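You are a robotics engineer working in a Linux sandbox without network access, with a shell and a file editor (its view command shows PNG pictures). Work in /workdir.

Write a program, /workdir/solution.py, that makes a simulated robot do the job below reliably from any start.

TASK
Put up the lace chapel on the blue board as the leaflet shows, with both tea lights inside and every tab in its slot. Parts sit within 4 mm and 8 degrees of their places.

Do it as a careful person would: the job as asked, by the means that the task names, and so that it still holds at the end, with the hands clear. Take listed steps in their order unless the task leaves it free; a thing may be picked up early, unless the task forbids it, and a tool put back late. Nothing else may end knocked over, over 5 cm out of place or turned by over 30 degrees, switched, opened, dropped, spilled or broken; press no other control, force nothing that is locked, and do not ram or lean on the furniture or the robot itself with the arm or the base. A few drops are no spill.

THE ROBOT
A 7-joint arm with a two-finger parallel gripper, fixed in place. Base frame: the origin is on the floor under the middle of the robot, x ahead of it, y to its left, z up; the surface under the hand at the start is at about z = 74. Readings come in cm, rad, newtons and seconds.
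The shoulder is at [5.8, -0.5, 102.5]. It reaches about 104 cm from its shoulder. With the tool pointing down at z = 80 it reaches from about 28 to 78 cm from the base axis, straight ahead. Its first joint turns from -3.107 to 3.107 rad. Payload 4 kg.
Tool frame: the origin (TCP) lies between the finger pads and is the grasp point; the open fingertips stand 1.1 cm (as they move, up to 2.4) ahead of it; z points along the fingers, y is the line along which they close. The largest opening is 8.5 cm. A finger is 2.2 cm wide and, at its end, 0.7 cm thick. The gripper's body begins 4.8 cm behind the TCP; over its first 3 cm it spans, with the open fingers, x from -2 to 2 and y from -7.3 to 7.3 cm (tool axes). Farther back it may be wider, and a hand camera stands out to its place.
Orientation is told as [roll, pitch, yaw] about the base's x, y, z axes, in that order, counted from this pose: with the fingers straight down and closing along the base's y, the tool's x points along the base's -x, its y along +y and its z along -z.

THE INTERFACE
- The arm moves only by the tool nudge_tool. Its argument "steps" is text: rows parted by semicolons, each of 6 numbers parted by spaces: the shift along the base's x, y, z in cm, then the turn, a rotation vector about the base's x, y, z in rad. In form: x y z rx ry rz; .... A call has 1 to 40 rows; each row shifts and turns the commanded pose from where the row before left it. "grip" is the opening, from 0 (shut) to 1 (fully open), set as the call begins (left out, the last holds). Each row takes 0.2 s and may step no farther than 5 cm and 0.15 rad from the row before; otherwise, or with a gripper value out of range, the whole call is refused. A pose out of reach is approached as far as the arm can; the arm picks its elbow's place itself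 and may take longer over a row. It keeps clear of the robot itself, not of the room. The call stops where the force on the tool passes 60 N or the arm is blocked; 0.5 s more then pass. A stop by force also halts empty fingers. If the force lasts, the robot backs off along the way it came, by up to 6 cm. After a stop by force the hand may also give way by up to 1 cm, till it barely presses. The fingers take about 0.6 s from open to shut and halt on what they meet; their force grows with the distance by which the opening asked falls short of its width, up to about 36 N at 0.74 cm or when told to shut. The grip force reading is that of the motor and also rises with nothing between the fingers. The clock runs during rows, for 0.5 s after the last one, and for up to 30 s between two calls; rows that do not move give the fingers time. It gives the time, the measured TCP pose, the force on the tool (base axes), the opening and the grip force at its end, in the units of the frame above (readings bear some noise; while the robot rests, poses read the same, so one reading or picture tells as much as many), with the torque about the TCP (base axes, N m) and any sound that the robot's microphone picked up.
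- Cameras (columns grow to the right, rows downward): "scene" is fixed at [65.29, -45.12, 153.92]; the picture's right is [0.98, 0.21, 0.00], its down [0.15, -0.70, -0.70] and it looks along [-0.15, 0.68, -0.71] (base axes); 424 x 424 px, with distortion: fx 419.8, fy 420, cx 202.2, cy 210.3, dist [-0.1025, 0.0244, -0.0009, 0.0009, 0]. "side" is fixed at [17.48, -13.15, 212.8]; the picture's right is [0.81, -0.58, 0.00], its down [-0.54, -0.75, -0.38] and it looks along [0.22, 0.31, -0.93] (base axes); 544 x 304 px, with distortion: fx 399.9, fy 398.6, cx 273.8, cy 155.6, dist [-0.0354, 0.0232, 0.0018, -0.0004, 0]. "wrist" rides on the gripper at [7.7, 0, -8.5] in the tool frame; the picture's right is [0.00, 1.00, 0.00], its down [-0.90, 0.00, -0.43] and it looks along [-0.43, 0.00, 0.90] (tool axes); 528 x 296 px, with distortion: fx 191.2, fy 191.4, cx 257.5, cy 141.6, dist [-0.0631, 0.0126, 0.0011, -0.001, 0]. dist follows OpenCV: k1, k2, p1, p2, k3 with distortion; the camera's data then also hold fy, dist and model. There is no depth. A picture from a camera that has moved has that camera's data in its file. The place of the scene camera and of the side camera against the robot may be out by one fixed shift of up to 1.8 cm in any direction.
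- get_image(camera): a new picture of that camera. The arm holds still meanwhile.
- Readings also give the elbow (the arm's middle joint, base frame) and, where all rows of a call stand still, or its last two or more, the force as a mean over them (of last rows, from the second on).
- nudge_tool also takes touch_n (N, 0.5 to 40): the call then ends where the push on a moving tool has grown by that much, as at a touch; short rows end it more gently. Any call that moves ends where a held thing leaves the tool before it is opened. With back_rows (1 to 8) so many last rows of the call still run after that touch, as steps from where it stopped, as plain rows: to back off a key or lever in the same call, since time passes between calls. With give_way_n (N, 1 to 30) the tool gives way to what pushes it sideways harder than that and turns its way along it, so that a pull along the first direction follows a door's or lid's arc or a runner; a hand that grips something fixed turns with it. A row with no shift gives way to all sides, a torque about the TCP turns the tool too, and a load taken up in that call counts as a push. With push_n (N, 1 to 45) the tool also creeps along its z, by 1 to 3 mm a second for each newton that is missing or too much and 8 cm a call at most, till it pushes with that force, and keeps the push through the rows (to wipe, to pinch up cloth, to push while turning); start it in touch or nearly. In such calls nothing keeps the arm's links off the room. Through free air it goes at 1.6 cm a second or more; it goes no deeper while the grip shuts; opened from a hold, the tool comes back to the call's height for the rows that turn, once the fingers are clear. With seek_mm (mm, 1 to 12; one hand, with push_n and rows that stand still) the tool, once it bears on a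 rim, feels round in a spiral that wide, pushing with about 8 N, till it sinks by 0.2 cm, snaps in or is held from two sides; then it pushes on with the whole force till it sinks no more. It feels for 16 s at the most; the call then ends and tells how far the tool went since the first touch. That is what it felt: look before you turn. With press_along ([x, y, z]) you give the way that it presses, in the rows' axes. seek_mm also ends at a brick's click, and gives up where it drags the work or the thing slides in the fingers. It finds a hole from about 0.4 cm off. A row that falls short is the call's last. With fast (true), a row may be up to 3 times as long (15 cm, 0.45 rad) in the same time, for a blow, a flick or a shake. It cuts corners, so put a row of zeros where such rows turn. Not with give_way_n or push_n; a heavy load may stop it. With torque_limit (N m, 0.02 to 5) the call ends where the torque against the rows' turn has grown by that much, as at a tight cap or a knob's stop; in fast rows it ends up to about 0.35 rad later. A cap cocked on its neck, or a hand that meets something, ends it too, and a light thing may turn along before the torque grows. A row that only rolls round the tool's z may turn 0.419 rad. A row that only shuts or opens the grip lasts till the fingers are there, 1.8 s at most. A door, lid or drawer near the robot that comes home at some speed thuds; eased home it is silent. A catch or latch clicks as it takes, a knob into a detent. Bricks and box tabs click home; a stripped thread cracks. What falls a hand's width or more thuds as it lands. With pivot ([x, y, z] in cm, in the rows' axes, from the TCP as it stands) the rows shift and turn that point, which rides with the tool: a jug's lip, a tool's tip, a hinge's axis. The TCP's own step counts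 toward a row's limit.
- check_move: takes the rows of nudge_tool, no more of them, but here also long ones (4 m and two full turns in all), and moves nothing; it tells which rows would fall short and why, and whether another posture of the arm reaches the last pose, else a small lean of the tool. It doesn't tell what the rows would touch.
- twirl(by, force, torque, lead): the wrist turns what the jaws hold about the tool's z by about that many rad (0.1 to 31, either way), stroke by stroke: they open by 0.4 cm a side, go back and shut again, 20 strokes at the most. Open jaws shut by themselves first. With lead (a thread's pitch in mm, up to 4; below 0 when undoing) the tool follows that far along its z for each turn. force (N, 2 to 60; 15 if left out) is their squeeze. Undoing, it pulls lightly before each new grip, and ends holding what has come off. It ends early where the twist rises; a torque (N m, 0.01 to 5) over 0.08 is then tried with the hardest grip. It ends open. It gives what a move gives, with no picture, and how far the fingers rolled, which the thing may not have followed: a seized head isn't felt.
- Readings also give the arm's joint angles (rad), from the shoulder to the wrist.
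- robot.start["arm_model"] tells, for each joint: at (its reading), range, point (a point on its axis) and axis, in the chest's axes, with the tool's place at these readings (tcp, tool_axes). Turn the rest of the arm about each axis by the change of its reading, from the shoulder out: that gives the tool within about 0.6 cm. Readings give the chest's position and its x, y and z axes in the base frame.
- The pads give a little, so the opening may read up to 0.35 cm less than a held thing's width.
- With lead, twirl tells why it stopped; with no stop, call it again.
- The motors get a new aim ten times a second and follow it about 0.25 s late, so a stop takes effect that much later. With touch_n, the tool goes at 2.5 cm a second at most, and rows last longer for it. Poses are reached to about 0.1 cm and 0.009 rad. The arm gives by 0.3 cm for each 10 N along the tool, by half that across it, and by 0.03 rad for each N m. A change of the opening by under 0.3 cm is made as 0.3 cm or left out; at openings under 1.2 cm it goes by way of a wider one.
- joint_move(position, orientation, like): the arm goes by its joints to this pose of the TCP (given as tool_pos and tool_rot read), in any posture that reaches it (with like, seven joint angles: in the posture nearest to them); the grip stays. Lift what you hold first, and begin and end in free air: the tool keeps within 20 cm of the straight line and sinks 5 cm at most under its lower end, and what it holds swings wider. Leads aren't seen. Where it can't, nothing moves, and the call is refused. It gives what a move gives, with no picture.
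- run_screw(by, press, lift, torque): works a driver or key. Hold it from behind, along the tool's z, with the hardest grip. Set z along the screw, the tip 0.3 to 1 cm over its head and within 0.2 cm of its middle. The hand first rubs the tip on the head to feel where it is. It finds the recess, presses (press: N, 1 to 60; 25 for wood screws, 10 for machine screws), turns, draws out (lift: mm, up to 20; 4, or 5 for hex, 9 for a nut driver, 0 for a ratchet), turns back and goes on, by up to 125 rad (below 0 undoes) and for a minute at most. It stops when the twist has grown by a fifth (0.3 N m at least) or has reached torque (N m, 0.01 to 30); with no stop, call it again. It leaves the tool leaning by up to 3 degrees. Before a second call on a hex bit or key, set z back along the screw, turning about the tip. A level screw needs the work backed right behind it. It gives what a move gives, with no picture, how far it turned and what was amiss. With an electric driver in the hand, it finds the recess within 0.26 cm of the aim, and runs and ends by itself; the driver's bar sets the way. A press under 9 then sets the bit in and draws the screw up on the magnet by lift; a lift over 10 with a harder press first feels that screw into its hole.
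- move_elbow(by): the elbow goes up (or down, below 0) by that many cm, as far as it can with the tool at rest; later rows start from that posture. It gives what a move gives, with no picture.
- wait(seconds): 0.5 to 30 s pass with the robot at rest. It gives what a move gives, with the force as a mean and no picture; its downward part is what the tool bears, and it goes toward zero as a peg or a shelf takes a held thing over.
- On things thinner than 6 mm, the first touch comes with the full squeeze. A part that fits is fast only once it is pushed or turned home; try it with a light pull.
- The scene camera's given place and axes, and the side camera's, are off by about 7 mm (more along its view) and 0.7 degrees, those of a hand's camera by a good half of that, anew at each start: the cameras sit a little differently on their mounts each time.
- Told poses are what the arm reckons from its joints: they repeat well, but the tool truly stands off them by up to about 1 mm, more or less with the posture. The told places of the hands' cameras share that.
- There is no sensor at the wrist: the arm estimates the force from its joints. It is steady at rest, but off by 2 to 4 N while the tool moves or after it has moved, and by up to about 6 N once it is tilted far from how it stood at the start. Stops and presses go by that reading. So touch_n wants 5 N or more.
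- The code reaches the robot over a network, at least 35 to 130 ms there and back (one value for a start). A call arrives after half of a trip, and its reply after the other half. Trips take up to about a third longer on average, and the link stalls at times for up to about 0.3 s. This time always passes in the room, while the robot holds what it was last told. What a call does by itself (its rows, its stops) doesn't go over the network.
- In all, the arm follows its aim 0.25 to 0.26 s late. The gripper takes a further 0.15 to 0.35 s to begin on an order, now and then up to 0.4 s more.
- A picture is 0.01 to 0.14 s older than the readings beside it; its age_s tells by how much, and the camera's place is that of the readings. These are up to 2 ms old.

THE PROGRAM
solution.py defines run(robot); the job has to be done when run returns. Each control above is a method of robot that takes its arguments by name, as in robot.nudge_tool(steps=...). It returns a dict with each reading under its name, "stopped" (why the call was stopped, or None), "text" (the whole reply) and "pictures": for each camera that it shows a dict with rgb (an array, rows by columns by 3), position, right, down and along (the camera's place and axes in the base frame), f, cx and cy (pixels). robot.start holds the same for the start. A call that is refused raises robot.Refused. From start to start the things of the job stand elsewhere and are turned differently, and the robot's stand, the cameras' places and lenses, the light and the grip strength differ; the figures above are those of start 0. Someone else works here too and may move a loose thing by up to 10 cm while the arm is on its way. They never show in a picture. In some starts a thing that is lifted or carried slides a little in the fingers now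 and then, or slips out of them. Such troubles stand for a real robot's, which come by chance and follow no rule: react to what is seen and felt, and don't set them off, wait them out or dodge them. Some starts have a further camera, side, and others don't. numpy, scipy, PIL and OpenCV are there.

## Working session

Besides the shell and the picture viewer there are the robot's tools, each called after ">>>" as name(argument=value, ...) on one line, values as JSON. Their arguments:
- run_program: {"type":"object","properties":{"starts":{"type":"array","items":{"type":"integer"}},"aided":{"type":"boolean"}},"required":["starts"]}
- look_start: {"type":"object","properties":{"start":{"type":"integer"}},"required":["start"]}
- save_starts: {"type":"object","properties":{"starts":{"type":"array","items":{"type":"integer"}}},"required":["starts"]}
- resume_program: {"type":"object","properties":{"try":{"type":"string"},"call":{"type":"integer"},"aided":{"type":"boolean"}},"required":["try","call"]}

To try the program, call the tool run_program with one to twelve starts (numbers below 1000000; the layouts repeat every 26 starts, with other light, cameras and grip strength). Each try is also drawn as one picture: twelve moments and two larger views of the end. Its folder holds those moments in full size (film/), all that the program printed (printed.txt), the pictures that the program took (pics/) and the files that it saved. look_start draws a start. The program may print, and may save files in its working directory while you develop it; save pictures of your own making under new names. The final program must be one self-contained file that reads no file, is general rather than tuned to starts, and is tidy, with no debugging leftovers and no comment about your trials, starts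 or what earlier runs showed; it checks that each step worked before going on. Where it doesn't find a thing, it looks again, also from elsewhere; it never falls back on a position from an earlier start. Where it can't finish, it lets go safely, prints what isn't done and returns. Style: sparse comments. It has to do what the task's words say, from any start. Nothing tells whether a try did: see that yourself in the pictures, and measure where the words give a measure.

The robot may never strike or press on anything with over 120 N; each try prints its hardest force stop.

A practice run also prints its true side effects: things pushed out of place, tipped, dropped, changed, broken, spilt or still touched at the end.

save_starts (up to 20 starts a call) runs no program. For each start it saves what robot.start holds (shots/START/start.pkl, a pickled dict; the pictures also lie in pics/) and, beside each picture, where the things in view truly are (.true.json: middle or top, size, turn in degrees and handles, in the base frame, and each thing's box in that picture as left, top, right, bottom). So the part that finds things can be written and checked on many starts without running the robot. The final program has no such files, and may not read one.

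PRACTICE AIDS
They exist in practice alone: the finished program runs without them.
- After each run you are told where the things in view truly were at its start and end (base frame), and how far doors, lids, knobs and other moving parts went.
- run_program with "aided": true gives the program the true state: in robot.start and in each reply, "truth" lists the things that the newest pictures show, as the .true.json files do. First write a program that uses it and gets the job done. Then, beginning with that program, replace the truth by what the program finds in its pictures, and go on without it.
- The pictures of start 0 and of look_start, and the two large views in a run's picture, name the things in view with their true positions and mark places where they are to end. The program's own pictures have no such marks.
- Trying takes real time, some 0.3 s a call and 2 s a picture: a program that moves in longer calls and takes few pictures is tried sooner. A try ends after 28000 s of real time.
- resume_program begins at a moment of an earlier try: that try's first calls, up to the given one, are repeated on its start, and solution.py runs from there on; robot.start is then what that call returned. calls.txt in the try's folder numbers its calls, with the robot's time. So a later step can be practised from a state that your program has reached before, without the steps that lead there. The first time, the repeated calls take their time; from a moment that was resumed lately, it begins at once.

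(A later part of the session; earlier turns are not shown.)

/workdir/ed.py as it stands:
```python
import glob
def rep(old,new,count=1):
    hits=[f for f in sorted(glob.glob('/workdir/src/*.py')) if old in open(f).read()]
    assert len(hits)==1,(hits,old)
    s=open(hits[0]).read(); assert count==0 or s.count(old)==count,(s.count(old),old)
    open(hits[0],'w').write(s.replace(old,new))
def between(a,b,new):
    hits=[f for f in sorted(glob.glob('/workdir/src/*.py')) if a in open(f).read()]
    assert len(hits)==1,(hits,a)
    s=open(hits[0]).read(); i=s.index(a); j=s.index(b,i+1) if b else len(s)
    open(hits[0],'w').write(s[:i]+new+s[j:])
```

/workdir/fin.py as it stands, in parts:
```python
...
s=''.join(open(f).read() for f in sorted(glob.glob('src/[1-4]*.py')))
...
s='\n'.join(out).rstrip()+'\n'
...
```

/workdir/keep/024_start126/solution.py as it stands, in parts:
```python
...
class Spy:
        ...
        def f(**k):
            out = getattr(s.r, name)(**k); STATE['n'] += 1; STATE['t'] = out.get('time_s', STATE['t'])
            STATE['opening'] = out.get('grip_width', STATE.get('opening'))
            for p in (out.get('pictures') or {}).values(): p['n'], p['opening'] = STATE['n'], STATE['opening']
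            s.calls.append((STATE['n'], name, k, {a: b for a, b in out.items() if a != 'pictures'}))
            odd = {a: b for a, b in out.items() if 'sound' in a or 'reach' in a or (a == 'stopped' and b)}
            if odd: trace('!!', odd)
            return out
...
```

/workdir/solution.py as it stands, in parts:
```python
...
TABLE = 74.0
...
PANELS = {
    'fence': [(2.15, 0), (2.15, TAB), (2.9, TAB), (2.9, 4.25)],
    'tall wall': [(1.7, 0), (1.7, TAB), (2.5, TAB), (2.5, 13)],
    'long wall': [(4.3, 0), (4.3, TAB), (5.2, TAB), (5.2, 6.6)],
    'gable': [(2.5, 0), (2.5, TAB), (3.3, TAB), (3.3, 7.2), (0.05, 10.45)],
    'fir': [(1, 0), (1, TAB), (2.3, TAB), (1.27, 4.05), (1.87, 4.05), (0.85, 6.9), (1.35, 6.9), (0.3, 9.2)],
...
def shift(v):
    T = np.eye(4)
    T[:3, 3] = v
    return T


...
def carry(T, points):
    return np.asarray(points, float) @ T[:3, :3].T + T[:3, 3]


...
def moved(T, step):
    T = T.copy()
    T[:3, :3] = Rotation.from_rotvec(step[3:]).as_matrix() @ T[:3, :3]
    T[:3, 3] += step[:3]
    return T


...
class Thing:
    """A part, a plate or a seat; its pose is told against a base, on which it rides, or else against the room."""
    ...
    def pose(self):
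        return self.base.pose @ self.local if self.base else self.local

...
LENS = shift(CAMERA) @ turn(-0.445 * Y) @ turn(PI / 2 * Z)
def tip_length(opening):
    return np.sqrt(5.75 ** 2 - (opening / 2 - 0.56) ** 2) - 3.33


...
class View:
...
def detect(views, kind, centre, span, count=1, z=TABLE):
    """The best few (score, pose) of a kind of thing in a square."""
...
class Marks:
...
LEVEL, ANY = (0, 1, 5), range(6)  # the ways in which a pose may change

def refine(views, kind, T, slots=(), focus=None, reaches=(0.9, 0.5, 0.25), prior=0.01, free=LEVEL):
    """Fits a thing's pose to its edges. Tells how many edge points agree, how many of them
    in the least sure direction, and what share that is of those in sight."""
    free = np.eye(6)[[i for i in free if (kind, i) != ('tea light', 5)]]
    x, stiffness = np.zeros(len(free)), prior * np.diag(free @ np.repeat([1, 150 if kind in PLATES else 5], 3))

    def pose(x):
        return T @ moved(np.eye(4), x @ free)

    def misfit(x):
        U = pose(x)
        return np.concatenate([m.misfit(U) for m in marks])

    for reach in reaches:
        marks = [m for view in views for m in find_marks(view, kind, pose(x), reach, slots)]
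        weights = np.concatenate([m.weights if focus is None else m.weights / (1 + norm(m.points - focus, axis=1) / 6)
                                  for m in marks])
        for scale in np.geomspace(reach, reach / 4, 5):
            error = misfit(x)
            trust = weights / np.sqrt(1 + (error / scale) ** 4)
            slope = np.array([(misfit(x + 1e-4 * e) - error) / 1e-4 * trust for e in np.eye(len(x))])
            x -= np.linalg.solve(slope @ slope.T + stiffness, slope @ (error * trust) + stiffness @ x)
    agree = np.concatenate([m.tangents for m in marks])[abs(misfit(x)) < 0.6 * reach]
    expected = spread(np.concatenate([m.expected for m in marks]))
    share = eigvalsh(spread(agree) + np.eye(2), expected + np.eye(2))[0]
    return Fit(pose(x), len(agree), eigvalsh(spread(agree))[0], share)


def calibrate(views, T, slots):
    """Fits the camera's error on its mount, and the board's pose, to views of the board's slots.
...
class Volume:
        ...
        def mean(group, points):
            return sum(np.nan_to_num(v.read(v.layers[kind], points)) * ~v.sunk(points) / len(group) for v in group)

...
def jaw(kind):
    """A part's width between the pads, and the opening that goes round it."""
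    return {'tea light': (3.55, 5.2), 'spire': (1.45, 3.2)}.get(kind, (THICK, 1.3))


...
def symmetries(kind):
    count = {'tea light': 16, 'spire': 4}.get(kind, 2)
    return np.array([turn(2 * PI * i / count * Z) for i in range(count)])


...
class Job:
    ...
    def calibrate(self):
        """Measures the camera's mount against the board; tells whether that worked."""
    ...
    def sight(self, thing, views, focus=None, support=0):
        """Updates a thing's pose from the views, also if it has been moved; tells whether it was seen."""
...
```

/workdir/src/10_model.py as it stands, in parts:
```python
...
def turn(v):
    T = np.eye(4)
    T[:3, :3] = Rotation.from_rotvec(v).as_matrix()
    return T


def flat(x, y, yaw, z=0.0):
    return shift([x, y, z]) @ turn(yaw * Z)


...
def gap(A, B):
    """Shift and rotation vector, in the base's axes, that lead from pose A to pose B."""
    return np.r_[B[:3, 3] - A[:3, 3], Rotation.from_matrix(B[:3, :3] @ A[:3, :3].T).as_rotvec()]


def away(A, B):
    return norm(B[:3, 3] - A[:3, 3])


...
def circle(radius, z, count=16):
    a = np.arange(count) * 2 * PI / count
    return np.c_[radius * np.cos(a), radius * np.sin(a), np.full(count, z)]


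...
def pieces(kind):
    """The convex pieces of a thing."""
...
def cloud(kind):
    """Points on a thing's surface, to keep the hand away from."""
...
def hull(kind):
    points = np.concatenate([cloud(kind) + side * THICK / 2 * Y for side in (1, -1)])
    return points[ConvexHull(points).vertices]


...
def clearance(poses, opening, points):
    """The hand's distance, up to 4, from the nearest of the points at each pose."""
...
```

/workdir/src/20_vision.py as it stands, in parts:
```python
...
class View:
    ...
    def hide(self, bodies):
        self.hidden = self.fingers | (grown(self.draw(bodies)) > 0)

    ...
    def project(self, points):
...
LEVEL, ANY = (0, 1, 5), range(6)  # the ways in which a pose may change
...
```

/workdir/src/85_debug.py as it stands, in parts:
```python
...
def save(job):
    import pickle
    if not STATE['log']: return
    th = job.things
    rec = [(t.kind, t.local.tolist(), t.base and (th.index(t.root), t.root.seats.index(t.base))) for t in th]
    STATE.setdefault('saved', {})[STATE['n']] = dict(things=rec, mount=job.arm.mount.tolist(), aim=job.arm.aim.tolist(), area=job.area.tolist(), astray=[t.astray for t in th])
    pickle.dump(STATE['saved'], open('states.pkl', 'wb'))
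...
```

View /workdir/v/a.png

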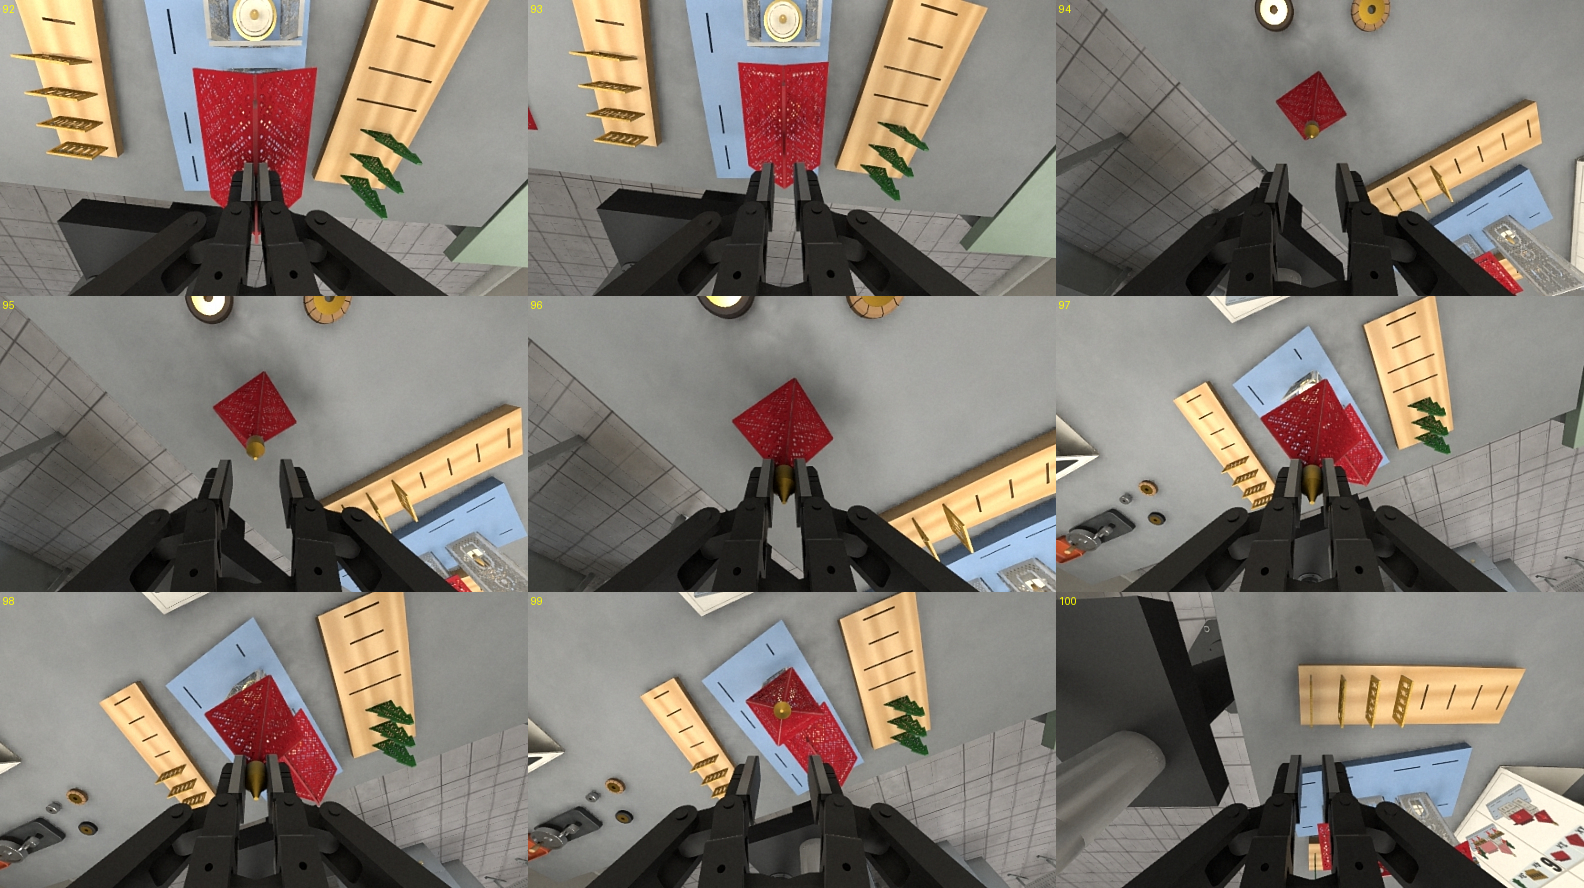

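```bash
cd /workdir && sed -n 1,92p src/20_vision.py; grep -n "def seat_error" -A14 src/*.py; grep -n "def grounded" -A22 src/*.py; grep -n "def middle" -A4 src/*.py; sed -n 150,180p src/10_model.py; for d in runs/04[2-9]* runs/05*; do echo -n "$(basename $d):$(ls $d/pics 2>/dev/null| wc -l) "; done
```

```text
# ---------------------------------------------------------------- seeing

FINGER_TINT = (1.04, 1, 0.96)


def ramp(value, low, high):
    return np.clip((value - low) / (high - low), 0, 1)


def grown(mask, size=3):
    return cv2.dilate(mask, np.ones((size, size), np.uint8))


def balanced(rgb, fingers):
    """The picture, scaled so that the commonest grey reads 1; the black fingers tell its tint roughly."""
    smooth = cv2.blur(rgb, (5, 5))
    black = smooth[fingers & (smooth.mean(-1) < 50)].sum(0) + 1
    pixels = smooth[::3, ::3].reshape(-1, 3)
    pixels = pixels[pixels.mean(1) >= min(55, pixels.mean())]
    tints, level = pixels / (pixels.mean(1, keepdims=True) + 1e-3), pixels.mean() + 1
    tint = 1 + 0.65 * (black / black.mean() - FINGER_TINT)
    for radius in (0.14, 0.1, 0.07, 0.05):
        near = norm(tints - tint, axis=1) < radius
        if near.sum() > 200:
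            tint, level = np.median(tints[near], 0), np.median(pixels[near].mean(1))
    return (rgb / tint / level).astype(np.float32)


class View:
    def __init__(self, picture, opening, mount):
        self.lens = picture
        self.told = shift(picture['position'])
        axes = np.array([picture['right'], picture['down'], picture['along']], float).T
        self.told[:3, :3] = Rotation.from_matrix(axes).as_matrix()
        self.pose = self.told @ mount
        tool = self.told @ inv(LENS)
        fingers = [carry(tool, body * [1, side, 1]) for body in finger_solids(opening) for side in (1, -1)]
        self.hidden = self.fingers = grown(self.draw(fingers), 9) > 0
        self.decks = self.draw([])
        r, g, b = np.moveaxis(balanced(np.asarray(picture['rgb'], np.float32), self.fingers), -1, 0)
        total = r + g + b + 0.1
        light, warm, rosy = total / 3, (r - b) / total, (r - g) / total
        yellow = ramp(warm, 0.07, 0.11) * ramp(rosy, 0.01, 0.03) * ramp(rosy, 0.2, 0.15)
        plain = ramp(abs(rosy), 0.05, 0.035) * ramp(warm, -0.06, -0.04)
        self.layers = {
            'r': r, 'g': g, 'b': b, 'light': light,
            'blue': ramp(warm, -0.05, -0.09), 'red': ramp(rosy - 2 * abs(g - b) / total, 0.04, 0.25),
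            'green': ramp(rosy, -0.06, -0.12) * ramp((g - b) / total, 0.04, 0.1),
            'yellow': yellow, 'gold': yellow * ramp(warm, 0.21, 0.27),
            'pale': plain * ramp(warm, 0.13, 0.1) * ramp(light, 1.15, 1.55),
            'grey': plain * ramp(warm, 0.06, 0.03) * ramp(light, 1.45, 1.2) * ramp(light, 0.35, 0.5)}
        self.layers['red'] = cv2.morphologyEx(self.layers['red'], cv2.MORPH_CLOSE, np.ones((5, 5), np.uint8))

    def hide(self, bodies):
        self.hidden = self.fingers | (grown(self.draw(bodies)) > 0)

    def sunk(self, points):
        """Which of the points lie behind one of the decks that have been marked in this view."""
        low = points[..., 2] < TABLE + DECK - 0.1
        low[low] = self.read(self.decks, points[low]) > 0.5
        return low

    def project(self, points):
        local = (points - self.pose[:3, 3]) @ self.pose[:3, :3]
        x, y = np.moveaxis(np.clip(local[..., :2] / np.maximum(local[..., 2:], 1e-3), -3, 3), -1, 0)
        lens = self.lens
        k1, k2, p1, p2, k3 = lens.get('dist', [0] * 5)
        rr = np.minimum(x * x + y * y, 4)
        gain = 1 + rr * (k1 + rr * (k2 + rr * k3))
        u = x * gain + 2 * p1 * x * y + p2 * (rr + 2 * x * x)
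        v = y * gain + 2 * p2 * x * y + p1 * (rr + 2 * y * y)
        return np.stack([u * lens['f'] + lens['cx'], v * lens.get('fy', lens['f']) + lens['cy']], -1)

    def draw(self, bodies):
        mask = np.zeros(np.shape(self.lens['rgb'])[:2], np.uint8)
        for body in bodies:
            cv2.fillConvexPoly(mask, cv2.convexHull(np.rint(self.project(body) * 8).astype(np.int32)), 1, shift=3)
        return mask

    def read(self, layer, points):
        """A layer's values where these points show; nan outside the picture and behind the fingers."""
        uv = self.project(points)
        image = np.where(self.hidden, np.nan, self.layers[layer]) if isinstance(layer, str) else layer.astype(float)
        return ndimage.map_coordinates(image, [uv[..., 1], uv[..., 0]], order=1, cval=np.nan)


@lru_cache(None)
def template(kind):
    """Groups of (layer, weight, points) that tell how a thing looks."""
    if kind in PLATES:
src/25_fallen.py:230:def seat_error(seat, T):
src/25_fallen.py-231-    """The turn in which a part at this pose sits in a seat, and how far it is off, in the seat's axes."""
src/25_fallen.py-232-    local = inv(seat.pose) @ T
src/25_fallen.py-233-    twist = min(symmetries(seat.kind), key=lambda U: norm(gap(U, local)[3:]))
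src/25_fallen.py-234-    return twist, gap(twist, local) * [1, 1, 1, 1, 1, seat.kind != 'tea light']
src/25_fallen.py-235-
src/25_fallen.py-236-
src/25_fallen.py-237-def in_slot(seat, T):
src/25_fallen.py-238-    """Whether a panel at this pose stands in a slot, be it only with one corner."""
src/25_fallen.py-239-    return seat.kind in PANELS and (abs(seat_error(seat, T)[1]) < [1.6, 0.3, 1.1, 0.12, 0.55, 0.1]).all()
src/25_fallen.py:209:def grounded(kind, T, things):
src/25_fallen.py-210-    """A measured pose, set right where the part nearly stands in a slot or lies on the table and the decks."""
src/25_fallen.py-211-    if kind in PANELS and abs(T[2, 1]) < 0.7:
src/25_fallen.py-212-        for seat in free_seats(things, [kind]):
src/25_fallen.py-213-            if in_slot(seat, T):
src/25_fallen.py-214-                twist, error = seat_error(seat, T)
src/25_fallen.py-215-                return seat.pose @ moved(twist, error * [1, 0, 1, 0, 1, 0])
src/25_fallen.py-216-        return T
src/25_fallen.py-217-    if kind == 'tea light' and abs(T[2, 2]) < 0.98:
src/25_fallen.py-218-        T = T @ turn(np.arctan2(T[2, 1], T[2, 0]) * Z)
src/25_fallen.py-219-    points = np.r_[dotted(outline(kind), 0.1)[0], cloud(kind)] if kind in PANELS else cloud(kind)
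src/25_fallen.py-220-    points, pivot = carry(T, points) - (kind in PANELS) * THICK / 2 * Z, carry(T, middle(kind))
src/25_fallen.py-221-    decks = [outside(thing.bodies[0][4:, :2], points[:, :2]) < 0 for thing in things if thing.kind in PLATES]
src/25_fallen.py-222-    room = np.minimum(points[:, 2] - TABLE - DECK * np.any(decks, 0), 0.35)
src/25_fallen.py-223-    lever = np.c_[np.ones(len(points)), np.cross(points - pivot, Z)[:, :2] * (kind in PANELS)]
src/25_fallen.py-224-    fit = linprog(X, np.r_[-lever, lever], np.r_[room, np.full(len(room), 0.35)], bounds=(-1, 1))
src/25_fallen.py-225-    if not fit.success or room.min() == 0.35:
src/25_fallen.py-226-        return T
src/25_fallen.py-227-    return shift(pivot + fit.x[0] * Z) @ turn(np.r_[fit.x[1:], 0] * (kind in PANELS)) @ shift(-pivot) @ T
src/25_fallen.py-228-
src/25_fallen.py-229-
src/25_fallen.py-230-def seat_error(seat, T):
src/25_fallen.py-231-    """The turn in which a part at this pose sits in a seat, and how far it is off, in the seat's axes."""
src/10_model.py:195:def middle(kind):
src/10_model.py-196-    """About where a part balances."""
src/10_model.py-197-    if kind not in PANELS:
src/10_model.py-198-        return cloud(kind).mean(0)
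src/10_model.py-199-    moments = cv2.moments(outline(kind)[:, ::2].astype(np.float32))
    return carry(shift([0, 7.2, 15.5]) @ turn(np.radians(61) * X), points)


@lru_cache(None)
def pieces(kind):
    """The convex pieces of a thing."""
    if kind in PANELS:
        return [np.r_[rectangle(x0, THICK / 2, z0), rectangle(x1, THICK / 2, z1)]
                for (x0, z0), (x1, z1) in zip(PANELS[kind], PANELS[kind][1:]) if z1 > z0]
    if kind in PLATES:
        return [np.r_[rectangle(*PLATES[kind], 0), rectangle(*PLATES[kind], DECK)]]
    if kind == 'leaflet':
        return [hull(kind)]
    if kind == 'tea light':
        return [np.r_[circle(1.8, 0), circle(1.8, 1.8)]]
    if kind == 'spire':
        return [np.r_[rectangle(3.68, 3.68, 0.15), rectangle(0.4, 0.4, 6.8)]]
    slopes = [np.array([(6.4, 0, 4.9), (6.4, y, 0.15), (-6.4, y, 0.15), (-6.4, 0, 4.9)]) for y in (-4.79, 4.79)]
    return slopes + [np.array([(5, 0, 4.9), (5, 0, 6.55), (-5, 0, 6.55), (-5, 0, 4.9)])]


@lru_cache(None)
def cloud(kind):
    """Points on a thing's surface, to keep the hand away from."""
    if kind in PANELS:
        rim = dotted(outline(kind), 0.4)[0]
        return np.concatenate([rim, rim[::2] * [0.66, 1, 1], rim[::2] * [0.33, 1, 1], rim[::2] * [0, 1, 1]])
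    if kind in PLATES:
        x, y = PLATES[kind]
        loops = [rectangle(x - d, y - d, DECK) for d in np.arange(0, y, 1.5)] + [rectangle(x, y, 0.6)]
        return np.concatenate([dotted(loop, 1)[0] for loop in loops])
042_start544:232 042_start545:278 042_start546:226 042_start547:248 042_start548:278 042_start549:228 042_start550:280 042_start551:278 042_start552:230 042_start553:266 042_start554:232 042_start555:222 043_start556:224 043_start557:222 043_start558:256 043_start559:224 043_start560:224 043_start561:230 043_start562:366 043_start563:1314 043_start564:260 043_start565:248 043_start566:244 043_start567:226 044_start562:384 044_start563:288 044_start564:266 045_start563:20 046_start564:96 047_start537:514 047_start539:460 047_start546:534 047_start564:340 048_start568:234 048_start569:234 048_start570:254 048_start571:258 048_start572:234 048_start573:230 048_start574:234 048_start575:234 048_start576:836 048_start577:266 048_start578:292 048_start579:238 049_start576:472 050_start576:18 051_start568:622 051_start572:680 051_start576:480 051_start577:576 052_start580:384 052_start581:266 052_start582:262 052_start583:258 052_start584:262 052_start585:344 052_start586:264 052_start587:258 052_start588:426 052_start589:266 052_start590:320 052_start591:280 
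```

```bash
cd /workdir && python3 - <<'E'
from ed import *
rep('''def refine(views, kind, T, slots=(), focus=None, reaches=(0.9, 0.5, 0.25), prior=0.01, free=LEVEL):
    """Fits a thing's pose to its edges. Tells how many edge points agree, how many of them
    in the least sure direction, and what share that is of those in sight."""''',
'''def refine(views, kind, T, slots=(), focus=None, reaches=(0.9, 0.5, 0.25), prior=0.01, free=LEVEL, frame=np.eye(4)):
    """Fits a thing's pose to its edges, moving it along the free axes of a frame on it. Tells how many edge points
    agree, how many of them in the least sure direction, and what share that is of those in sight."""''')
rep("        return T @ moved(np.eye(4), x @ free)\n","        return T @ frame @ moved(np.eye(4), x @ free) @ inv(frame)\n")
E
python3 fin.py; cat > ih.py <<'E'
import glob, json, sys, pickle, numpy as np
from PIL import Image
from multiprocessing import Pool
from solution import *
def load(p):
    d=json.load(open(p[:-4]+'.json')); d['rgb']=np.array(Image.open(p).convert('RGB')); return d
def pics(r):
    ps=sorted(glob.glob(r+'/pics/*_wrist.png'),key=lambda p:int(p.split('/')[-1].split('_')[0]))
    return ps[1:] if ps[0].split('/')[-1].startswith('000') else ps
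def tool(q):
    d=json.load(open(q[:-4]+'.json')); T=shift(d['position']); T[:3,:3]=np.array([d['right'],d['down'],d['along']]).T
    return T@inv(LENS)
def prep(r):
    ps=pics(r); V=[View(load(q),0,np.eye(4)) for q in ps[6:14]]
    c=np.mean([tool(q)[:2,3] for q in ps[6:14]],0)
    T=detect(V,'board',c,12)[0][1]; slots=[s for s in Thing('board',T).seats if s.kind in PANELS]
    share,mount,B=max([calibrate(V,U,slots) for U in T@symmetries('board')],key=itemgetter(0))
    out={'mount':mount,'board':B,'share':share,'grasp':[]}
    for kind,z in (('spire',6.9),('roof',5.05)):
        w=jaw(kind)[0]
        for i,q in enumerate(ps):
            tip=carry(tool(q),tip_length(w)*Z)
            if i<40 or not -0.15<tip[2]-TABLE-z<0.8: continue
            v=View(load(q),w,mount); sc,T=detect([v],kind,tip[:2],2)[0]; f=refine([v],kind,T)
            if f.share>.6 and f.count>20 and norm(f.pose[:2,3]-tip[:2])<1.2: out['grasp'].append((kind,i,inv(v.told@inv(LENS))@f.pose))
    return r,out
if __name__=='__main__':
    R=sorted(glob.glob('runs/04[238]_*')+glob.glob('runs/052_*'))
    D=dict(Pool(4).map(prep,R)); pickle.dump(D,open('ih.pkl','wb'))
    print([(r[-3:],round(float(o['share']),1),len(o['grasp'])) for r,o in D.items()])
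E
nproc; time python3 ih.py
```

```text
unused score in search
unused score in search
1887 lines
2
[('544', 0.8, 2), ('545', 0.8, 2), ('546', 0.8, 2), ('547', 0.8, 3), ('548', 0.8, 2), ('549', 0.8, 2), ('550', 0.8, 2), ('551', 0.8, 2), ('552', 0.8, 2), ('553', 0.8, 3), ('554', 0.8, 2), ('555', 0.8, 2), ('556', 0.8, 2), ('557', 0.8, 2), ('558', 0.8, 2), ('559', 0.8, 2), ('560', 0.8, 2), ('561', 0.8, 2), ('562', 0.8, 2), ('563', 0.7, 0), ('564', 0.8, 2), ('565', 0.8, 2), ('566', 0.8, 2), ('567', 0.8, 2), ('568', 0.8, 2), ('569', 0.8, 2), ('570', 0.8, 3), ('571', 0.8, 2), ('572', 0.8, 2), ('573', 0.8, 2), ('574', 0.8, 2), ('575', 0.8, 2), ('576', 0.8, 0), ('577', 0.8, 2), ('578', 0.8, 2), ('579', 0.8, 2), ('580', 0.8, 2), ('581', 0.8, 2), ('582', 0.8, 2), ('583', 0.8, 2), ('584', 0.8, 2), ('585', 0.8, 2), ('586', 0.8, 2), ('587', 0.8, 2), ('588', 0.8, 2), ('589', 0.8, 2), ('590', 0.8, 2), ('591', 0.8, 2)]
real	0m56.194s
user	1m47.829s
sys	0m1.922s
```

```bash
cd /workdir && cat > ih2.py <<'E'
from ih import *
D=pickle.load(open('ih.pkl','rb'))
def one(r):
    o=D[r]; ps=pics(r); out=[]
    for kind,i,hold in o['grasp']:
        w=jaw(kind)[0]; v=View(load(ps[i+2]),w,o['mount']); H=v.told@inv(LENS)
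        pads=shift((tip_length(w)-.8)*Z)
        fs=[refine([v],kind,H@pads@turn(a*Y)@inv(pads)@hold,prior=.1,free=(0,2,4),frame=inv(hold)@pads) for a in (0,.2,-.2,.4,-.4)]
        f=max(fs,key=lambda f:f.count*f.share); f0=refine([v],kind,H@hold,reaches=(.25,),prior=1e4)
        e=gap(np.eye(4),inv(pads)@inv(H)@f.pose@inv(hold)@pads)
        out.append((kind,f"{r[-3:]} {kind} held {f0.count} {f0.share:.2f} fit {f.count} {f.share:.2f} x {e[0]:.2f} z {e[2]:.2f} a {np.degrees(e[4]):.1f} base {away(H@hold,f.pose):.2f}"))
    return out
if __name__=='__main__':
    R=sum(Pool(2).map(one,list(D)),[])
    S=[s for k,s in R if k=='spire']; F=[s for k,s in R if k=='roof']
    from itertools import zip_longest
    for a,b in zip_longest(S,F): print(a,'|',b)
E
python3 ih2.py
```

```text
544 spire held 37 0.93 fit 37 0.93 x 0.01 z 0.25 a -0.6 base 0.26 | 544 roof held 69 1.00 fit 69 1.00 x -0.03 z 0.06 a -0.1 base 0.07
545 spire held 33 0.94 fit 33 0.94 x 0.01 z 0.36 a -1.2 base 0.37 | 545 roof held 51 0.77 fit 51 0.77 x -0.07 z 0.05 a -0.1 base 0.09
546 spire held 28 0.72 fit 29 0.75 x 0.00 z 0.35 a -0.8 base 0.36 | 546 roof held 68 1.00 fit 68 1.00 x -0.06 z 0.08 a 0.1 base 0.10
547 spire held 40 0.98 fit 39 1.00 x -0.13 z 0.11 a 0.3 base 0.14 | 547 roof held 1 0.02 fit 5 0.04 x -0.37 z -0.10 a 34.4 base 3.14
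548 spire held 28 0.74 fit 28 0.78 x 0.18 z 0.26 a -2.3 base 0.27 | 547 roof held 68 1.00 fit 68 1.00 x -0.05 z 0.11 a -0.0 base 0.12
549 spire held 29 0.66 fit 27 0.64 x 0.05 z 0.28 a -1.1 base 0.30 | 548 roof held 68 1.00 fit 68 1.00 x -0.01 z 0.05 a -0.5 base 0.08
550 spire held 28 0.74 fit 28 0.74 x -0.06 z 0.19 a -0.1 base 0.21 | 549 roof held 66 1.00 fit 66 1.00 x -0.03 z 0.09 a -0.3 base 0.11
551 spire held 40 1.00 fit 42 1.00 x -0.26 z 0.03 a 1.4 base 0.08 | 550 roof held 68 1.00 fit 68 1.00 x -0.02 z 0.08 a -0.4 base 0.10
552 spire held 24 0.62 fit 24 0.62 x 0.24 z 0.18 a -2.2 base 0.18 | 551 roof held 68 1.00 fit 68 1.00 x -0.03 z 0.10 a -0.3 base 0.11
553 spire held 37 0.93 fit 38 0.93 x -0.17 z 0.25 a 0.7 base 0.26 | 552 roof held 50 0.60 fit 70 0.97 x 0.08 z 0.28 a -0.7 base 0.30
554 spire held 39 0.95 fit 42 1.00 x -0.24 z -0.04 a 1.7 base 0.05 | 553 roof held 3 0.04 fit 5 0.09 x -0.36 z 0.00 a -10.9 base 1.53
555 spire held 29 0.75 fit 29 0.75 x -0.08 z 0.25 a -0.1 base 0.27 | 553 roof held 71 0.94 fit 72 0.94 x -0.05 z 0.09 a -0.3 base 0.13
556 spire held 28 0.71 fit 28 0.71 x -0.05 z 0.19 a -0.1 base 0.20 | 554 roof held 69 1.00 fit 69 1.00 x -0.02 z 0.06 a -0.2 base 0.07
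557 spire held 36 0.93 fit 37 0.94 x 0.21 z 0.09 a -2.0 base 0.09 | 555 roof held 67 1.00 fit 67 1.00 x -0.03 z 0.10 a -0.4 base 0.12
558 spire held 38 0.98 fit 38 1.00 x -0.06 z 0.03 a -0.1 base 0.07 | 556 roof held 69 1.00 fit 69 1.00 x -0.02 z 0.05 a -0.3 base 0.07
559 spire held 28 0.71 fit 29 0.74 x 0.08 z 0.37 a -1.6 base 0.38 | 557 roof held 65 1.00 fit 66 1.00 x -0.05 z 0.08 a 0.1 base 0.08
560 spire held 38 0.93 fit 38 0.93 x 0.02 z 0.12 a -0.6 base 0.14 | 558 roof held 68 1.00 fit 68 1.00 x -0.03 z 0.06 a -0.0 base 0.07
561 spire held 37 0.93 fit 37 0.93 x -0.09 z 0.11 a 0.7 base 0.11 | 559 roof held 67 1.00 fit 66 1.00 x -0.01 z 0.04 a -0.4 base 0.06
562 spire held 36 0.91 fit 35 0.91 x 0.13 z 0.09 a -1.6 base 0.12 | 560 roof held 69 1.00 fit 69 1.00 x -0.03 z 0.09 a -0.1 base 0.10
564 spire held 37 0.93 fit 37 0.93 x 0.03 z 0.27 a -0.9 base 0.28 | 561 roof held 68 1.00 fit 68 1.00 x -0.02 z 0.04 a -0.2 base 0.06
565 spire held 26 0.65 fit 27 0.58 x -0.21 z -0.26 a 2.1 base 0.27 | 562 roof held 68 1.00 fit 68 1.00 x -0.02 z 0.06 a -0.6 base 0.10
566 spire held 37 0.93 fit 37 0.93 x 0.03 z 0.24 a -0.8 base 0.25 | 564 roof held 66 1.00 fit 66 1.00 x -0.06 z 0.09 a -0.0 base 0.11
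567 spire held 30 0.68 fit 30 0.68 x -0.01 z 0.07 a -0.4 base 0.10 | 565 roof held 49 0.63 fit 61 0.86 x -0.06 z 0.39 a -0.5 base 0.40
568 spire held 42 1.00 fit 42 1.00 x -0.17 z -0.03 a 1.0 base 0.04 | 566 roof held 66 1.00 fit 66 1.00 x -0.03 z 0.03 a -0.1 base 0.05
569 spire held 39 0.94 fit 39 0.94 x 0.04 z 0.18 a -0.9 base 0.20 | 567 roof held 70 1.00 fit 70 1.00 x -0.01 z 0.03 a -0.4 base 0.06
570 spire held 36 0.93 fit 37 0.93 x 0.03 z 0.13 a -0.5 base 0.14 | 568 roof held 70 1.00 fit 70 1.00 x -0.02 z 0.07 a -0.2 base 0.08
571 spire held 10 0.25 fit 14 0.42 x -0.06 z 0.21 a 0.9 base 0.23 | 569 roof held 14 0.08 fit 58 1.00 x -0.27 z 0.47 a -1.5 base 0.58
572 spire held 28 0.74 fit 31 0.69 x -0.19 z 0.07 a 1.1 base 0.08 | 570 roof held 0 0.02 fit 0 0.02 x 0.00 z -0.00 a -0.0 base 0.00
573 spire held 35 0.93 fit 35 0.93 x 0.02 z 0.23 a -0.7 base 0.24 | 570 roof held 66 1.00 fit 66 1.00 x -0.01 z 0.02 a -0.3 base 0.04
574 spire held 28 0.74 fit 28 0.78 x -0.00 z 0.20 a -0.6 base 0.21 | 571 roof held 54 0.85 fit 54 0.85 x -0.03 z 0.07 a -0.3 base 0.09
575 spire held 28 0.65 fit 29 0.67 x -0.09 z 0.20 a 0.3 base 0.21 | 572 roof held 67 1.00 fit 67 1.00 x -0.00 z 0.07 a -0.6 base 0.10
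577 spire held 40 1.00 fit 42 1.00 x -0.29 z 0.06 a 1.4 base 0.12 | 573 roof held 67 1.00 fit 67 1.00 x -0.05 z 0.08 a 0.2 base 0.08
578 spire held 25 0.58 fit 26 0.62 x 0.12 z 0.05 a -1.1 base 0.05 | 574 roof held 67 1.00 fit 67 1.00 x -0.02 z 0.02 a -0.2 base 0.04
579 spire held 38 0.93 fit 38 0.93 x 0.00 z 0.43 a -1.2 base 0.45 | 575 roof held 68 1.00 fit 68 1.00 x -0.01 z 0.02 a -0.4 base 0.06
580 spire held 27 0.68 fit 30 0.71 x 0.06 z -0.33 a -0.0 base 0.34 | 577 roof held 69 0.96 fit 70 1.00 x -0.05 z 0.14 a -0.2 base 0.15
581 spire held 29 0.76 fit 29 0.76 x -0.07 z 0.14 a 0.1 base 0.15 | 578 roof held 71 0.94 fit 71 0.94 x -0.02 z 0.02 a -0.3 base 0.06
582 spire held 29 0.72 fit 29 0.71 x -0.07 z 0.32 a -0.3 base 0.34 | 579 roof held 69 0.91 fit 70 0.91 x -0.06 z 0.11 a -0.1 base 0.14
583 spire held 38 0.94 fit 38 0.94 x 0.03 z 0.12 a -0.6 base 0.13 | 580 roof held 22 0.02 fit 70 1.00 x -0.03 z 0.71 a -0.1 base 0.71
584 spire held 21 0.55 fit 25 0.54 x -0.15 z -0.34 a 2.3 base 0.38 | 581 roof held 68 1.00 fit 68 1.00 x -0.02 z 0.01 a 0.0 base 0.02
585 spire held 23 0.58 fit 26 0.70 x 0.00 z 0.20 a 0.1 base 0.21 | 582 roof held 70 1.00 fit 70 1.00 x -0.01 z 0.04 a -0.5 base 0.07
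586 spire held 36 0.93 fit 36 0.93 x -0.02 z 0.08 a -0.1 base 0.09 | 583 roof held 67 0.96 fit 68 1.00 x -0.04 z 0.13 a -0.2 base 0.15
587 spire held 37 0.93 fit 38 0.93 x -0.04 z 0.26 a -0.2 base 0.27 | 584 roof held 67 1.00 fit 67 1.00 x -0.03 z 0.12 a -0.4 base 0.13
588 spire held 37 0.92 fit 37 0.92 x 0.13 z 0.13 a -1.4 base 0.15 | 585 roof held 69 1.00 fit 69 1.00 x -0.01 z 0.00 a -0.2 base 0.03
589 spire held 38 0.93 fit 38 0.93 x -0.02 z 0.14 a -0.2 base 0.15 | 586 roof held 35 0.33 fit 66 1.00 x -0.01 z 0.63 a -0.4 base 0.63
590 spire held 36 0.93 fit 38 0.93 x -0.19 z 0.30 a 1.0 base 0.30 | 587 roof held 69 1.00 fit 69 1.00 x -0.03 z 0.06 a -0.1 base 0.07
591 spire held 39 0.98 fit 39 1.00 x -0.11 z 0.04 a 0.3 base 0.08 | 588 roof held 68 1.00 fit 68 1.00 x -0.02 z 0.05 a -0.3 base 0.08
None | 589 roof held 46 0.69 fit 46 0.69 x -0.12 z 0.31 a 0.1 base 0.33
None | 590 roof held 66 1.00 fit 66 1.00 x -0.07 z 0.14 a 0.1 base 0.15
None | 591 roof held 62 0.91 fit 62 0.91 x -0.05 z 0.01 a -0.0 base 0.05
```

```bash
cd /workdir && cat > q585c.py <<'E'
from ih import *
D=pickle.load(open('ih.pkl','rb')); r='runs/052_start585'; o=D[r]; ps=pics(r)
B=Thing('board',flat(46.42,-10.33,np.radians(-171.55),TABLE)); s=[s for s in B.seats if s.kind=='spire'][0]; rf=[s for s in B.seats if s.kind=='roof'][0]
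V=[View(load(q),1.3,o['mount']) for q in ps[-7:]]
for v in V: v.hide([carry(rf.pose,hull('roof'))])
F=refine(V,'spire',s.pose,free=ANY).pose
t=[]
for i in (98,99,102,103):
    v=View(load(ps[i]),1.3,o['mount']); a=cv2.resize(v.lens['rgb'],None,fx=4,fy=4,interpolation=cv2.INTER_CUBIC)
    for T,c in ((s.pose,(0,255,0)),(F,(0,255,255))):
        h=cv2.convexHull(v.project(carry(T,pieces('spire')[0])).astype(np.float32)); cv2.polylines(a,[np.rint(h*4+1.5).astype(np.int32)],True,c,1)
        cv2.circle(a,tuple(np.rint(v.project(carry(T,9.9*Z))*4+1.5).astype(int).tolist()),4,c,1)
    c=np.rint(v.project(carry(s.pose,3*Z))*4).astype(int); c=np.clip(c,[330,300],[528*4-330,296*4-300])
    t.append(a[c[1]-300:c[1]+300,c[0]-330:c[0]+330])
Image.fromarray(np.vstack([np.hstack(t[:2]),np.hstack(t[2:])])).save('v/a.png')
for i in range(97,108):
    H=tool(ps[i]); print(i,(inv(B.pose)@H)[:3,3].round(1),(inv(B.pose)@H)[:3,2].round(2),(inv(B.pose)@H)[:3,0].round(2),clearance(H,1.3,carry(s.pose,cloud('spire'))).round(1))
print((inv(B.pose)@F).round(2))
E
rm -f v/a.png; python3 q585c.py
```

```text
97 [-6.8  2.8 29.1] [-0.    0.01 -1.  ] [-0.83  0.55  0.  ] [4.]
98 [-6.8  2.8 24. ] [-0. -0. -1.] [-0.83  0.55 -0.  ] [0.4]
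99 [-6.8  2.8 27.5] [-0. -0. -1.] [-0.84  0.55 -0.  ] [3.4]
100 [  7.9 -21.   18. ] [ 0.    0.06 -1.  ] [-0.17 -0.98 -0.06] [4.]
101 [  7.8 -21.1   8.6] [ 0.01  0.06 -1.  ] [-0.17 -0.98 -0.06] [4.]
102 [  7.8 -21.    7.2] [ 0.01  0.06 -1.  ] [-0.17 -0.98 -0.06] [4.]
103 [-12.1  -6.2  18. ] [ 0.06 -0.   -1.  ] [-1.   -0.   -0.06] [4.]
104 [-12.   -6.2   9.8] [ 0.06 -0.   -1.  ] [-1.   -0.   -0.06] [1.7]
105 [  4.  -20.4  17.9] [ 0.01  0.06 -1.  ] [-0.17 -0.98 -0.06] [4.]
106 [  4.1 -20.4   8.6] [ 0.01  0.06 -1.  ] [-0.17 -0.98 -0.06] [4.]
107 [  4.1 -20.4   7.3] [ 0.01  0.06 -1.  ] [-0.17 -0.98 -0.06] [4.]
[[ 0.97 -0.02 -0.24 -6.57]
 [ 0.05  0.99  0.12  2.76]
 [ 0.24 -0.13  0.96 12.06]
 [ 0.    0.    0.    1.  ]]
```

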